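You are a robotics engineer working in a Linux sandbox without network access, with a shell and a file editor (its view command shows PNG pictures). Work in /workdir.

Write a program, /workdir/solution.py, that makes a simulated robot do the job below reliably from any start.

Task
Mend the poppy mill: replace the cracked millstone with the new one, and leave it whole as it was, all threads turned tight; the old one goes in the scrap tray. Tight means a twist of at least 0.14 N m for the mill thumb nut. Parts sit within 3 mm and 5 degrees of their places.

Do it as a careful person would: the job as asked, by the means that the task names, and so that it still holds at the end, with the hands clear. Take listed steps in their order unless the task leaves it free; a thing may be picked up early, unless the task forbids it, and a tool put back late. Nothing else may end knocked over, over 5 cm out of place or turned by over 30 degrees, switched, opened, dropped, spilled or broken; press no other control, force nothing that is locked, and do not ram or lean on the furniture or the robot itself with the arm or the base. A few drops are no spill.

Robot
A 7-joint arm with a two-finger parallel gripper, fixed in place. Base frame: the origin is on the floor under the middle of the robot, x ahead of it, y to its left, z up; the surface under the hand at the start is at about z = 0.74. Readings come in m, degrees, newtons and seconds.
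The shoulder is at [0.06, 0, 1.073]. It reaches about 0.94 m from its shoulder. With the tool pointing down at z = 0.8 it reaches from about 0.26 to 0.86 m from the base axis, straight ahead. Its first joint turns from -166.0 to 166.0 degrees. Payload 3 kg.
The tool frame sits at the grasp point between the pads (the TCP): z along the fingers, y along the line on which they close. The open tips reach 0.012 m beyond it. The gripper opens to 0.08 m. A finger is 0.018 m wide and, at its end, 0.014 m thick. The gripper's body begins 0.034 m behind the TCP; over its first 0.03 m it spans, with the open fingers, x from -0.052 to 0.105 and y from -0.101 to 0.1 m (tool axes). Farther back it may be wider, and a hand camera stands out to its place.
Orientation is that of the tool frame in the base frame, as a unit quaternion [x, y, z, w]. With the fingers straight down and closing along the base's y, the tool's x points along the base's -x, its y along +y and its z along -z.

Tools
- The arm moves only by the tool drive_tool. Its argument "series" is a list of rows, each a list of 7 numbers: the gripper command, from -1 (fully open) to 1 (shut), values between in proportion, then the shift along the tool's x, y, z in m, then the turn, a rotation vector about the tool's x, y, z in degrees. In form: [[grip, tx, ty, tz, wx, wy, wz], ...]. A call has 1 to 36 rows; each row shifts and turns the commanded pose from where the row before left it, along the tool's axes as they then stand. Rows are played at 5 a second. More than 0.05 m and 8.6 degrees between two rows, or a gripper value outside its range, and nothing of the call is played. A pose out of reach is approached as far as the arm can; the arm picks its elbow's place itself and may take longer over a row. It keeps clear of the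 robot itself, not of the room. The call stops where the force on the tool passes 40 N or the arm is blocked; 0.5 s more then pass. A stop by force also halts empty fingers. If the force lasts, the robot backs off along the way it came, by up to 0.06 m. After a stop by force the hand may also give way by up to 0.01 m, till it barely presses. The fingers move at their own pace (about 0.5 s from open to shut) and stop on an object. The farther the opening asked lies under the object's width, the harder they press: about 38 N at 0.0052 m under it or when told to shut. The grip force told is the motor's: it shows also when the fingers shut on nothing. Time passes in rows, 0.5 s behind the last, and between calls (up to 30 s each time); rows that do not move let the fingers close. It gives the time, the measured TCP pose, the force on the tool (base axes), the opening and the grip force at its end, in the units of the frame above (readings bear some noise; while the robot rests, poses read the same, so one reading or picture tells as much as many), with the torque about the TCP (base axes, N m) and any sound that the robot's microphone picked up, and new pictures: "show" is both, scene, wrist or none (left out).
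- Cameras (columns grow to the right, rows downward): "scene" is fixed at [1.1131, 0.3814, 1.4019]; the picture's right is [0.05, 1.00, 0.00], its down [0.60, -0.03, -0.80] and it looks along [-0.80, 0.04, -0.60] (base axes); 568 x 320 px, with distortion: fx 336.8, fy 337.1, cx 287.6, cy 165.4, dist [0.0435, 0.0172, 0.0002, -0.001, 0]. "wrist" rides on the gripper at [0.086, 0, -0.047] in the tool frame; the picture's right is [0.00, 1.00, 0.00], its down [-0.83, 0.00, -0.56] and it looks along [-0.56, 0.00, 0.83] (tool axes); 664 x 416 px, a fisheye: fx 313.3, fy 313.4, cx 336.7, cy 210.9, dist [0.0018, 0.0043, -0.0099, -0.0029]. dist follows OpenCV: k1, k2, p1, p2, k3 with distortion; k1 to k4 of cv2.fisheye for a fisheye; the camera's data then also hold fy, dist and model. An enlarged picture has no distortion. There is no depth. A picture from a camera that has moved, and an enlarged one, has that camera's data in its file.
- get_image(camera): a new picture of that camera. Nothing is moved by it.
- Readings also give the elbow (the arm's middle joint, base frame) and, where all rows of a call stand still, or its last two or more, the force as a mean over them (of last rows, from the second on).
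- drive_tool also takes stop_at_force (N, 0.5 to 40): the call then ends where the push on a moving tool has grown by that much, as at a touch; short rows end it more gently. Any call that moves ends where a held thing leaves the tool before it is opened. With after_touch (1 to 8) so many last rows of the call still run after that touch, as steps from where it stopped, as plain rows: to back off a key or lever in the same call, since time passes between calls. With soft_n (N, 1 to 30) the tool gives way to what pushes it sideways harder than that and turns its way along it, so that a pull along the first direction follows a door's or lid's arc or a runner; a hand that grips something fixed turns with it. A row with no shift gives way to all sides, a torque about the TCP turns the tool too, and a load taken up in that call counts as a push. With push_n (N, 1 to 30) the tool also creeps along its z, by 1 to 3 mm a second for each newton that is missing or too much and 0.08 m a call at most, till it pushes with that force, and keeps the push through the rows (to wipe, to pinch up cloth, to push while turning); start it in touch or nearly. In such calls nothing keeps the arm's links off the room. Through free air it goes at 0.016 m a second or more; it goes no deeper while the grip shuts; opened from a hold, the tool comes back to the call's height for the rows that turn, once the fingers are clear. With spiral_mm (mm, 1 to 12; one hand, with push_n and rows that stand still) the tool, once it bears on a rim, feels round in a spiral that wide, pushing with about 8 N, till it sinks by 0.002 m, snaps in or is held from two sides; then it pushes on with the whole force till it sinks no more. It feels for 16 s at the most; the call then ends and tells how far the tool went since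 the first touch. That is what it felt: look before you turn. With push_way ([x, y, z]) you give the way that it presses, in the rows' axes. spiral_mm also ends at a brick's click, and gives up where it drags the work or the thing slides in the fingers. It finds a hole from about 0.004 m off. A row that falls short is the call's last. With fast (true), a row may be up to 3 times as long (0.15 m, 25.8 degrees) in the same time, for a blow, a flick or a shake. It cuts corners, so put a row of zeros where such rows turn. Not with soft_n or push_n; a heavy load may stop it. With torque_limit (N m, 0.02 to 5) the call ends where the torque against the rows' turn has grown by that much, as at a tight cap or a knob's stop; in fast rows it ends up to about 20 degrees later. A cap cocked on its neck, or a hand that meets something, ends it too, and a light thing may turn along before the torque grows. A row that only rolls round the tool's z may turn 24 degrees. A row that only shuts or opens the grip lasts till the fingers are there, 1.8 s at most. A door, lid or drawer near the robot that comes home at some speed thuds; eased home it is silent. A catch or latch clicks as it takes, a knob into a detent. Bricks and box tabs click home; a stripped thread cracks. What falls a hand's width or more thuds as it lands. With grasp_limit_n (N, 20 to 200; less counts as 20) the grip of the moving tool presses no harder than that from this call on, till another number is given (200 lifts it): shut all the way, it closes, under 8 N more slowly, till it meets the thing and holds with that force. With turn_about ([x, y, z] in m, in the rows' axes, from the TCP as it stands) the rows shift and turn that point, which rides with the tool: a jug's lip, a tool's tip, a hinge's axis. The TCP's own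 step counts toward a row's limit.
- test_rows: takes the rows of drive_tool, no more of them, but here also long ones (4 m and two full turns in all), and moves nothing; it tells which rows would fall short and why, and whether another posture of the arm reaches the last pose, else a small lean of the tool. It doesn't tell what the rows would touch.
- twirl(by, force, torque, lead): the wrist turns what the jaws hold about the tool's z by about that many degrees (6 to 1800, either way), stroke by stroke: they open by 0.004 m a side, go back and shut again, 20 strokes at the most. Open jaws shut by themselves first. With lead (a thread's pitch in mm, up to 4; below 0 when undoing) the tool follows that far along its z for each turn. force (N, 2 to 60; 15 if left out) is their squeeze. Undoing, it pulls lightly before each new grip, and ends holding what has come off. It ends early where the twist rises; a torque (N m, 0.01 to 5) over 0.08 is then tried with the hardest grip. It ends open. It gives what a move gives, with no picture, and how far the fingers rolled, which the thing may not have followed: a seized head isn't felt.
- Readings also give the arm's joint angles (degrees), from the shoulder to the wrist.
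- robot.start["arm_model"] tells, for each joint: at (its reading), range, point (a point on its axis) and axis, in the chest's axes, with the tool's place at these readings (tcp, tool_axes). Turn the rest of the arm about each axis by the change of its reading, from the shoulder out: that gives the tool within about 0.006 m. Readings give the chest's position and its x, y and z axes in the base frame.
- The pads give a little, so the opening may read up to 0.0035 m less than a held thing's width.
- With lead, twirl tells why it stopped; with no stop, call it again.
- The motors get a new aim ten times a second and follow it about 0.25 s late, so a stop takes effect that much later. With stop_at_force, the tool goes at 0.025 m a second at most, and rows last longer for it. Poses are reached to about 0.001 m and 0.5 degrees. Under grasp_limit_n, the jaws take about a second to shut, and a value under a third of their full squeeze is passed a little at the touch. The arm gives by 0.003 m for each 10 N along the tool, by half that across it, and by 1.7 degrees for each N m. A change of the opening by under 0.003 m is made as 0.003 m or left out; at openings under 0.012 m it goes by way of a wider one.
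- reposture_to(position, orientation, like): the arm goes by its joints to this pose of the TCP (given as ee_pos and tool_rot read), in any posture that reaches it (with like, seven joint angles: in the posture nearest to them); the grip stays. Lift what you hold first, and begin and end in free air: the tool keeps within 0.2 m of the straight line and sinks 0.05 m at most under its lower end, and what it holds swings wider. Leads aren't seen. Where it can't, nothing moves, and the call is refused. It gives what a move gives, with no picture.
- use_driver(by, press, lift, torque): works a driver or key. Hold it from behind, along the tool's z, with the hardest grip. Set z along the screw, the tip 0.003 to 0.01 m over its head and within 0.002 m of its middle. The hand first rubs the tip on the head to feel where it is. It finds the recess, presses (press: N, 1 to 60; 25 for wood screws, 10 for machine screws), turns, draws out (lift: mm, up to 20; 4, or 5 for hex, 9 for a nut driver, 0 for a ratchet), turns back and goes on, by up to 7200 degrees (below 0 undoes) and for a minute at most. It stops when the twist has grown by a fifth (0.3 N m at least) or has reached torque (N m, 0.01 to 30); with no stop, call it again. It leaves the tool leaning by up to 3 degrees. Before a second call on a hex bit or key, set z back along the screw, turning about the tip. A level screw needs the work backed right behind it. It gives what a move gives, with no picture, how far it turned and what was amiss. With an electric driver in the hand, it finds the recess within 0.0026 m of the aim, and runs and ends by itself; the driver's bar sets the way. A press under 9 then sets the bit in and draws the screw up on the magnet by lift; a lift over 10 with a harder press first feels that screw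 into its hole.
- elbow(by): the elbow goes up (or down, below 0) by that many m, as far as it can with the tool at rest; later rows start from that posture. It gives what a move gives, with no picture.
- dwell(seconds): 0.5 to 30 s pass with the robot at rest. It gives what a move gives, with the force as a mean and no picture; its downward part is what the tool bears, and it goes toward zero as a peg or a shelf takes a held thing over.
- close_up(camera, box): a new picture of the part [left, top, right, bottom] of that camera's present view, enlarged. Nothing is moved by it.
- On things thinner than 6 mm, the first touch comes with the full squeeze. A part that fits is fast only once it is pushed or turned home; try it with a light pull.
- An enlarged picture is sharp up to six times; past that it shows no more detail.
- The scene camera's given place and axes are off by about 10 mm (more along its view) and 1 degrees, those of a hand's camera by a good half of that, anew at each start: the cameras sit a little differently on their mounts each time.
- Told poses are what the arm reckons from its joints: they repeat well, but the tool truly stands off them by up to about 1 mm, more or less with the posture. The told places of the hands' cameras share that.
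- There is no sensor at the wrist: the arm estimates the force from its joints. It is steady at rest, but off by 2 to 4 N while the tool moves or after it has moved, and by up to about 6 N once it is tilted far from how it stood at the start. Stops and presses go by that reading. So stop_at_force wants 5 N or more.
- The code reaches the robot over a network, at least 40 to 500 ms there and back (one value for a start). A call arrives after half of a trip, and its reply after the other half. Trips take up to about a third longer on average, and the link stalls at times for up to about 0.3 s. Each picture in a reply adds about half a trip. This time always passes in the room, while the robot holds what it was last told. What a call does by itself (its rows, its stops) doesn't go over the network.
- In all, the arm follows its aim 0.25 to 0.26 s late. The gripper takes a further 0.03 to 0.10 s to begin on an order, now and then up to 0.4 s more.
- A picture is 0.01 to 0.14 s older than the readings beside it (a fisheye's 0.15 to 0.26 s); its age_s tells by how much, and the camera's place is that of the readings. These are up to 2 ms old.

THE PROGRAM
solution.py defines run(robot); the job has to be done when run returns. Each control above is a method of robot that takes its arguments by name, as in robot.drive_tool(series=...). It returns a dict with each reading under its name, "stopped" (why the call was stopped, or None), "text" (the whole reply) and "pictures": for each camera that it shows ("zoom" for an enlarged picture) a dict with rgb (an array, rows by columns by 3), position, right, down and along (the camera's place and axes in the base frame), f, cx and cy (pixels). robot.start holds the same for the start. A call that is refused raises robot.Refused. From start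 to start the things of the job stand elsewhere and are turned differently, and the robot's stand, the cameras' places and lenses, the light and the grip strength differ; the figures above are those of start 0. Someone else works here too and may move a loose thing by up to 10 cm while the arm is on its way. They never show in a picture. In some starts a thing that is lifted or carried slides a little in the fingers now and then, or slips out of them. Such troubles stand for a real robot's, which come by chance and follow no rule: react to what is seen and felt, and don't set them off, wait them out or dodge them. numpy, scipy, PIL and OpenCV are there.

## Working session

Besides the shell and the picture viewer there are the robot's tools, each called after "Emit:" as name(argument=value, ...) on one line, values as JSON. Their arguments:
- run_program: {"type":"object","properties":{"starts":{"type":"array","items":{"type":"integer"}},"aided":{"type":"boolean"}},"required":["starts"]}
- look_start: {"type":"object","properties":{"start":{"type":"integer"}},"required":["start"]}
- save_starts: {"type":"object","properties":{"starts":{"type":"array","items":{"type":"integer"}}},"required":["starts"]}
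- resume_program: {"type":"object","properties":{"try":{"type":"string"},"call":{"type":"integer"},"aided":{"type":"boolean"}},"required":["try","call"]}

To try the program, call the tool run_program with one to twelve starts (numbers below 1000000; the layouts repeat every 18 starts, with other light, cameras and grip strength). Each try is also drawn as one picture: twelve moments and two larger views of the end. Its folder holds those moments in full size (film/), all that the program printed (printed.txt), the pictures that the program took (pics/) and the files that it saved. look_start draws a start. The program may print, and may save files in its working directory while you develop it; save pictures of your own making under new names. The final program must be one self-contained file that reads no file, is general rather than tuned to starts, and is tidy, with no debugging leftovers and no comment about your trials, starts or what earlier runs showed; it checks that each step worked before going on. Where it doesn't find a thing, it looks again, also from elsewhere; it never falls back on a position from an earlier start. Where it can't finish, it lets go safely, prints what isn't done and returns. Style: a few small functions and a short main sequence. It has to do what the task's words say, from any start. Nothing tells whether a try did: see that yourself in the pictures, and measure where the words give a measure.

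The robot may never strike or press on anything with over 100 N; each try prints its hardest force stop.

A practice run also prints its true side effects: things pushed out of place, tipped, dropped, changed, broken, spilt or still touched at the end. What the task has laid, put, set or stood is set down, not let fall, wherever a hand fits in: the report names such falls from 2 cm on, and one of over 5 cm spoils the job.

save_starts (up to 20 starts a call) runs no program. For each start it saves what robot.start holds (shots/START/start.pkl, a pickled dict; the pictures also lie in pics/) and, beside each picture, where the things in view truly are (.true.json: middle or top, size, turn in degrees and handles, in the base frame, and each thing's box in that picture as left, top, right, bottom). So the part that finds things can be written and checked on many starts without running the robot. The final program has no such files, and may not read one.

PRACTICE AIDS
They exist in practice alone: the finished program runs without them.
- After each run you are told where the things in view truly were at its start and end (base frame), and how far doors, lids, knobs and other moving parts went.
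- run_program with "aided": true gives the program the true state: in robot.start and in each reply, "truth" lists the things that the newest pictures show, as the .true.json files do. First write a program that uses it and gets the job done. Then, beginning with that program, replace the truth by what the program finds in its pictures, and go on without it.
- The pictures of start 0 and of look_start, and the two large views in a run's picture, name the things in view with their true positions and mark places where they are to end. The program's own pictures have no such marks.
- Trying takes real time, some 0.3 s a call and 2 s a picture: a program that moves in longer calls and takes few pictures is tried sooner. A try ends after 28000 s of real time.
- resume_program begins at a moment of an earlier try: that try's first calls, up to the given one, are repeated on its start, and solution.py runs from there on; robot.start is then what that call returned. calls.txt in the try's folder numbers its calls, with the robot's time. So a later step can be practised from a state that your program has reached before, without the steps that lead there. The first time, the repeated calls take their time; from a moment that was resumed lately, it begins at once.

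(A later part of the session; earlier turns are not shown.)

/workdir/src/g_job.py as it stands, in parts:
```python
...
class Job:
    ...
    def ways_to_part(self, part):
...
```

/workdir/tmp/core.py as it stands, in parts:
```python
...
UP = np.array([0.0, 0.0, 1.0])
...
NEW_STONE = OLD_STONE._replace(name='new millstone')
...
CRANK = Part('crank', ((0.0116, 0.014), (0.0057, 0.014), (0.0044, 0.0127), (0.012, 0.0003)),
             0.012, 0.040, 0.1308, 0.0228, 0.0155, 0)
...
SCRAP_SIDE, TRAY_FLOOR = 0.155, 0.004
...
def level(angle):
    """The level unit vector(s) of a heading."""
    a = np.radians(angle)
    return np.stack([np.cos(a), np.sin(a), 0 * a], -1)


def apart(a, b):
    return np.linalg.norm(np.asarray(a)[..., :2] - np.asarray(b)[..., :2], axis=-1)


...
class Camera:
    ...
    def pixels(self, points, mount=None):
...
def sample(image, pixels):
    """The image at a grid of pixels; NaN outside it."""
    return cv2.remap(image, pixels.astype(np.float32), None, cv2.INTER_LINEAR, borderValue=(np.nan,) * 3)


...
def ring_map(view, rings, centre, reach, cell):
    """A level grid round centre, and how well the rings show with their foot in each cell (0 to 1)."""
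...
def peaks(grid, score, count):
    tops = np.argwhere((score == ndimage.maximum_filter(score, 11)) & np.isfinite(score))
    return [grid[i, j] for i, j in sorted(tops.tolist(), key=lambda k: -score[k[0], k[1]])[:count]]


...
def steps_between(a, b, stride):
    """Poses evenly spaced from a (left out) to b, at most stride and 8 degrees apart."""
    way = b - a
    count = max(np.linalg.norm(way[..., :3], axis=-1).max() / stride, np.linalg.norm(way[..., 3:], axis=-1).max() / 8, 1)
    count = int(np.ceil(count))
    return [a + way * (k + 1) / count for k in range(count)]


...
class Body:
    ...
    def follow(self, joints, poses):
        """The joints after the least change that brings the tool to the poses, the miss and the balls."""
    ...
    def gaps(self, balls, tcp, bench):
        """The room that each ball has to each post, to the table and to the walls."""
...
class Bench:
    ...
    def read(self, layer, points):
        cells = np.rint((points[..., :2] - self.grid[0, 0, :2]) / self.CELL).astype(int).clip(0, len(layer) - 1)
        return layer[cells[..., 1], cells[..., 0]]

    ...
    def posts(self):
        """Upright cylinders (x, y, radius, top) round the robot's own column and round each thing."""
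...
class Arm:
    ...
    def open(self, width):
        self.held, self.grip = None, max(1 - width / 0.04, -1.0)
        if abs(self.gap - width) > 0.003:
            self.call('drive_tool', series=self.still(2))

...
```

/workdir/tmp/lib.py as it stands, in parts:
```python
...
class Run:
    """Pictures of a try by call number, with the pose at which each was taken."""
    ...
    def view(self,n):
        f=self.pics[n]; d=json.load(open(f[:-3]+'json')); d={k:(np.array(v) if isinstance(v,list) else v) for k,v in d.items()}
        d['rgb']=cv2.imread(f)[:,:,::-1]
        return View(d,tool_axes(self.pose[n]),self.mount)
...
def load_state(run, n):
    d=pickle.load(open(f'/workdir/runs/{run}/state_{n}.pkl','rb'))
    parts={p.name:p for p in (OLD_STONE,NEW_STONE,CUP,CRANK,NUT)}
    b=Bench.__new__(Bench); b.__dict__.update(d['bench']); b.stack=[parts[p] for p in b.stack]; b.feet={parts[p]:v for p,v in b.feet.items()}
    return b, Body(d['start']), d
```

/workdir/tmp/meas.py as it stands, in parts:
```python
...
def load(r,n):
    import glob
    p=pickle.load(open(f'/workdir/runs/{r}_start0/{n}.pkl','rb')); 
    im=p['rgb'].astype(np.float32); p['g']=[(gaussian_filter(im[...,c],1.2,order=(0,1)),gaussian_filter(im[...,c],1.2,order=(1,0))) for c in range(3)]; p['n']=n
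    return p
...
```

View /workdir/tmp/a.png

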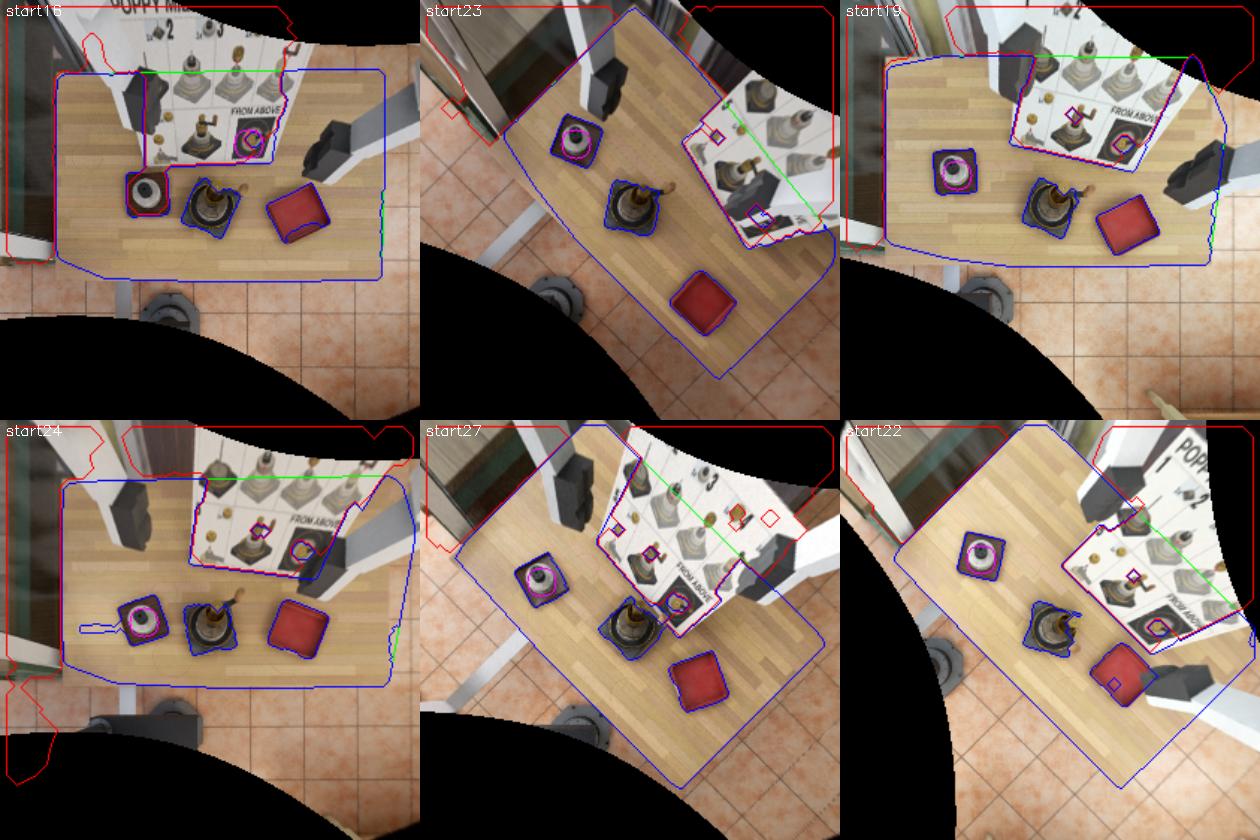

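```bash
cd /workdir && ls runs/016_start24/*.pkl runs/016_start27/*.pkl | tr '\n' ' '; cat >> tmp/lib.py <<'E'
class FakeArm: pass
def fake_job(run, n, pose, joints):
    b,body,d=load_state(run,n)
    job=Job.__new__(Job); job.__dict__.update(d['job']); job.bench=b
    job.arm=FakeArm(); job.arm.body=body; job.arm.pose=np.array(pose,float); job.arm.joints=np.array(joints,float)
    return job
def explain(job, poses, label=''):
    body=job.arm.body; route=np.array([[job.arm.pose,*poses]]); q=np.radians(job.arm.joints)[None]
    for leg in range(route.shape[1]-1):
        worst=(1,); miss=0
        for p in steps_between(route[:,leg],route[:,leg+1],0.03):
            q,off,balls=body.follow(q,p); g=body.gaps(balls,p,job.bench)[0][:,:-1]; miss=max(miss,off[0])
            if g.min()<worst[0]: worst=(g.min(),*np.unravel_index(g.argmin(),g.shape))
        print(f'  {label} leg{leg} to {route[0,leg+1].round(2)} q{np.degrees(q[0]).round().astype(int)} miss {miss:.4f} gap {worst[0]:.3f} ball {worst[1]} post {worst[2]}')
E
cat > tmp/t32.py <<'E'
exec(open('/workdir/tmp/lib.py').read())
job=fake_job('016_start24',163,[0.2066,0.5074,1.0202,28,0],[78,0,-4,126,0,54,-134])
print(np.degrees(job.arm.body.limits).round()); print(job.bench.posts().round(3), job.bench.knob)
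for c,p in job.ways_to_part(CRANK): explain(job,p[1:4]); print()
job=fake_job('016_start27',189,[0.279,0.5444,1.0192,164.3,0],[32,12,38,114,-9,57,90])
job.bench.feet[CRANK]=np.array([0.2791,0.4001,0.7418]); job.bench.knob=314
print(job.bench.posts().round(3))
for c,p in job.ways_to_part(CRANK): explain(job,p[1:4]); print()
E
python tmp/t32.py
```

```text
runs/016_start24/state_116.pkl runs/016_start24/state_142.pkl runs/016_start24/state_163.pkl runs/016_start24/state_165.pkl runs/016_start24/state_27.pkl runs/016_start24/state_52.pkl runs/016_start24/state_74.pkl runs/016_start24/state_93.pkl runs/016_start27/state_123.pkl runs/016_start27/state_146.pkl runs/016_start27/state_172.pkl runs/016_start27/state_189.pkl runs/016_start27/state_27.pkl runs/016_start27/state_50.pkl runs/016_start27/state_76.pkl runs/016_start27/state_98.pkl [[-164.  -99. -164.    6. -164.  -33. -209.]
 [ 164.   99.  164.  174.  164.  179.  119.]]
[[ 0.06  0.    0.11  1.14]
 [ 0.21  0.51  0.11  0.77]
 [ 0.21  0.51  0.07  0.79]
 [ 0.21  0.51  0.01  0.9 ]
 [ 0.5   0.5   0.11  0.76]
 [ 0.34  0.39  0.01  0.76]
 [-0.09  0.4   0.01  0.78]
 [ 0.5   0.5   0.04  0.79]
 [ 0.21  0.51  0.04  0.84]
 [ 0.21  0.51  0.03  0.87]
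 [-0.03  0.39  0.01  0.78]] -9.642500677434025
   leg0 to [  -0.09    0.4     0.97 -212.14    0.  ] q[ 69 -17  42 149  16  45 119] miss 0.0623 gap 0.109 ball 12 post 3
   leg1 to [  -0.09    0.4     0.82 -212.14    0.  ] q[ 93  12  15 151 -11  17 119] miss 0.1778 gap 0.059 ball 12 post 10
   leg2 to [  -0.09    0.4     0.76 -212.14    0.  ] q[122  24  -8 148  20   9 119] miss 0.1100 gap 0.023 ball 10 post 10

   leg0 to [  -0.09    0.4     0.97 -167.14    0.  ] q[ 79 -15  32 149  11  44  89] miss 0.0000 gap 0.112 ball 12 post 3
   leg1 to [  -0.09    0.4     0.82 -167.14    0.  ] q[ 78  14  28 151 -21  18 113] miss 0.0000 gap 0.052 ball 12 post 10
   leg2 to [  -0.09    0.4     0.76 -167.14    0.  ] q[ 90  25  14 147 -33  11 119] miss 0.0158 gap 0.025 ball 10 post 10

   leg0 to [ -0.09   0.4    0.97 147.86   0.  ] q[ 107  -13    4  149    1   43 -209] miss 0.0485 gap 0.111 ball 13 post 3
   leg1 to [ -0.09   0.4    0.82 147.86   0.  ] q[ 106   12    4  151   -3   17 -209] miss 0.0450 gap 0.048 ball 13 post 10
   leg2 to [ -0.09   0.4    0.76 147.86   0.  ] q[ 104   23    4  149  -11    8 -209] miss 0.0159 gap 0.025 ball 10 post 10

   leg0 to [ -0.09   0.4    0.97 192.86   0.  ] q[ 164  -34  -67  148  -40   54 -209] miss 0.2154 gap 0.109 ball 13 post 3
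   leg1 to [ -0.09   0.4    0.82 192.86   0.  ] q[ 164  -54 -102  154  -82   53 -205] miss 0.2932 gap 0.032 ball 8 post 8
   leg2 to [ -0.09   0.4    0.76 192.86   0.  ] q[ 164  -88 -109  151 -106   79 -205] miss 0.2874 gap 0.007 ball 8 post 2

[[0.06 0.   0.11 1.14]
 [0.28 0.54 0.11 0.77]
 [0.28 0.54 0.07 0.79]
 [0.28 0.54 0.01 0.9 ]
 [0.5  0.38 0.11 0.76]
 [0.08 0.49 0.01 0.76]
 [0.5  0.37 0.04 0.79]
 [0.28 0.54 0.04 0.84]
 [0.28 0.54 0.03 0.87]
 [0.28 0.4  0.01 0.78]
 [0.32 0.35 0.01 0.78]]
   leg0 to [  0.28   0.4    0.97 111.5    0.  ] q[ 26  -9  35 143   7  44 119] miss 0.0285 gap 0.095 ball 13 post 3
   leg1 to [  0.28   0.4    0.82 111.5    0.  ] q[ 50  15  10 145  -7  20 119] miss 0.0949 gap 0.032 ball 11 post 7
   leg2 to [  0.28   0.4    0.76 111.5    0.  ] q[ 67  25  -4 143   8  12 119] miss 0.0570 gap -0.006 ball 11 post 2

   leg0 to [  0.28   0.4    0.97 156.5    0.  ] q[ 26  -9  35 143   7  44  79] miss 0.0000 gap 0.091 ball 13 post 3
   leg1 to [  0.28   0.4    0.82 156.5    0.  ] q[ 29  18  28 144 -23  21 101] miss 0.0000 gap 0.026 ball 8 post 7
   leg2 to [  0.28   0.4    0.76 156.5    0.  ] q[ 37  27  18 141 -34  15 110] miss 0.0000 gap -0.009 ball 13 post 1

   leg0 to [  0.28   0.4    0.97 471.5    0.  ] q[  35   -8   26  143    5   44 -209] miss 0.1303 gap 0.091 ball 12 post 3
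   leg1 to [  0.28   0.4    0.82 471.5    0.  ] q[  29   18   29  144  -24   22 -209] miss 0.1210 gap 0.007 ball 11 post 8
   leg2 to [  0.28   0.4    0.76 471.5    0.  ] q[  35   28   19  141  -36   15 -204] miss 0.0000 gap -0.007 ball 11 post 2
```

```bash
cd /workdir && cat > tmp/t33.py <<'E'
exec(open('/workdir/tmp/lib.py').read())
def plate_corner(views, mill):
    angles = np.arange(0, 360, 2.0)
    circles = mill + 0.03 * UP + np.multiply.outer([0.085, 0.095], level(angles))
    shade = np.nansum([sample(view.image, view.pixels(circles))[..., 0] for view in views], (0, 1))
    return np.degrees(np.angle(-shade @ np.exp(4j * np.radians(angles)))) / 4
for d in sorted(glob.glob('/workdir/runs/01[0156]_*')):
    run=os.path.basename(d); r=Run(run); i=int(run.split('start')[1])%18
    T={t['name']:t for f in glob.glob(f'/workdir/shots/{i}/pics/*.true.json') for t in (lambda j: j if isinstance(j,list) else j.get('things',j))(json.load(open(f)))}
    wr=[c for c,f in r.pics.items() if 'wrist' in f and c<30]
    calls=wr[-4:-1]; views=[r.view(c) for c in calls]; mill=r.mill
    t0=time.time(); maps=[ring_map(v,NEW_STONE.rings[:2],mill+TRAY_FLOOR*UP,0.65,0.003) for v in views]; grid=maps[0][0]
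    score=sum(m[1] for m in maps)/3*(apart(grid,mill)>0.1)
    pk=peaks(grid,score,30); far=[p for p in pk if apart(p,pk[0])>0.06][0]
    val=lambda p: score[apart(grid,p)<1e-6][0]
    c=plate_corner(views,mill); yaw=T['poppy mill']['yaw']
    print(run[4:],'stone err %.3f'%apart(pk[0],T['new millstone']['centre']),'score %.2f next %.2f'%(val(pk[0]),val(far)),'plate err %.1f'%((c-yaw)%90-45), '%.1fs'%(time.time()-t0))
E
python tmp/t33.py
```

```text
start2 stone err 0.005 score 0.86 next 0.32 plate err 1.2 0.2s
start3 stone err 0.003 score 0.85 next 0.45 plate err 2.4 0.3s
start4 stone err 0.006 score 0.82 next 0.42 plate err 3.2 0.3s
start5 stone err 0.003 score 0.77 next 0.37 plate err 1.8 0.3s
start6 stone err 0.007 score 0.87 next 0.39 plate err -0.0 0.3s
start7 stone err 0.005 score 0.76 next 0.32 plate err 0.7 0.3s
start8 stone err 0.002 score 0.84 next 0.48 plate err 0.4 0.3s
start9 stone err 0.004 score 0.76 next 0.49 plate err 1.3 0.3s
start12 stone err 0.003 score 0.90 next 0.45 plate err -1.4 0.2s
start14 stone err 0.001 score 0.89 next 0.40 plate err 0.8 0.2s
start15 stone err 0.002 score 0.87 next 0.42 plate err 2.6 0.3s
start16 stone err 0.006 score 0.84 next 0.38 plate err -0.9 0.2s
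start17 stone err 0.008 score 0.83 next 0.39 plate err 0.4 0.3s
start18 stone err 0.004 score 0.92 next 0.40 plate err 2.7 0.2s
start19 stone err 0.005 score 0.77 next 0.36 plate err 1.6 0.2s
start20 stone err 0.005 score 0.86 next 0.33 plate err 1.3 0.3s
start21 stone err 0.006 score 0.86 next 0.42 plate err 1.4 0.2s
start22 stone err 0.004 score 0.83 next 0.40 plate err 3.1 0.2s
start23 stone err 0.003 score 0.74 next 0.31 plate err 2.3 0.3s
start24 stone err 0.006 score 0.89 next 0.42 plate err 0.3 0.2s
start25 stone err 0.004 score 0.77 next 0.29 plate err -0.0 0.3s
start26 stone err 0.007 score 0.86 next 0.49 plate err 0.4 0.2s
start27 stone err 0.001 score 0.73 next 0.47 plate err 1.6 0.2s
```

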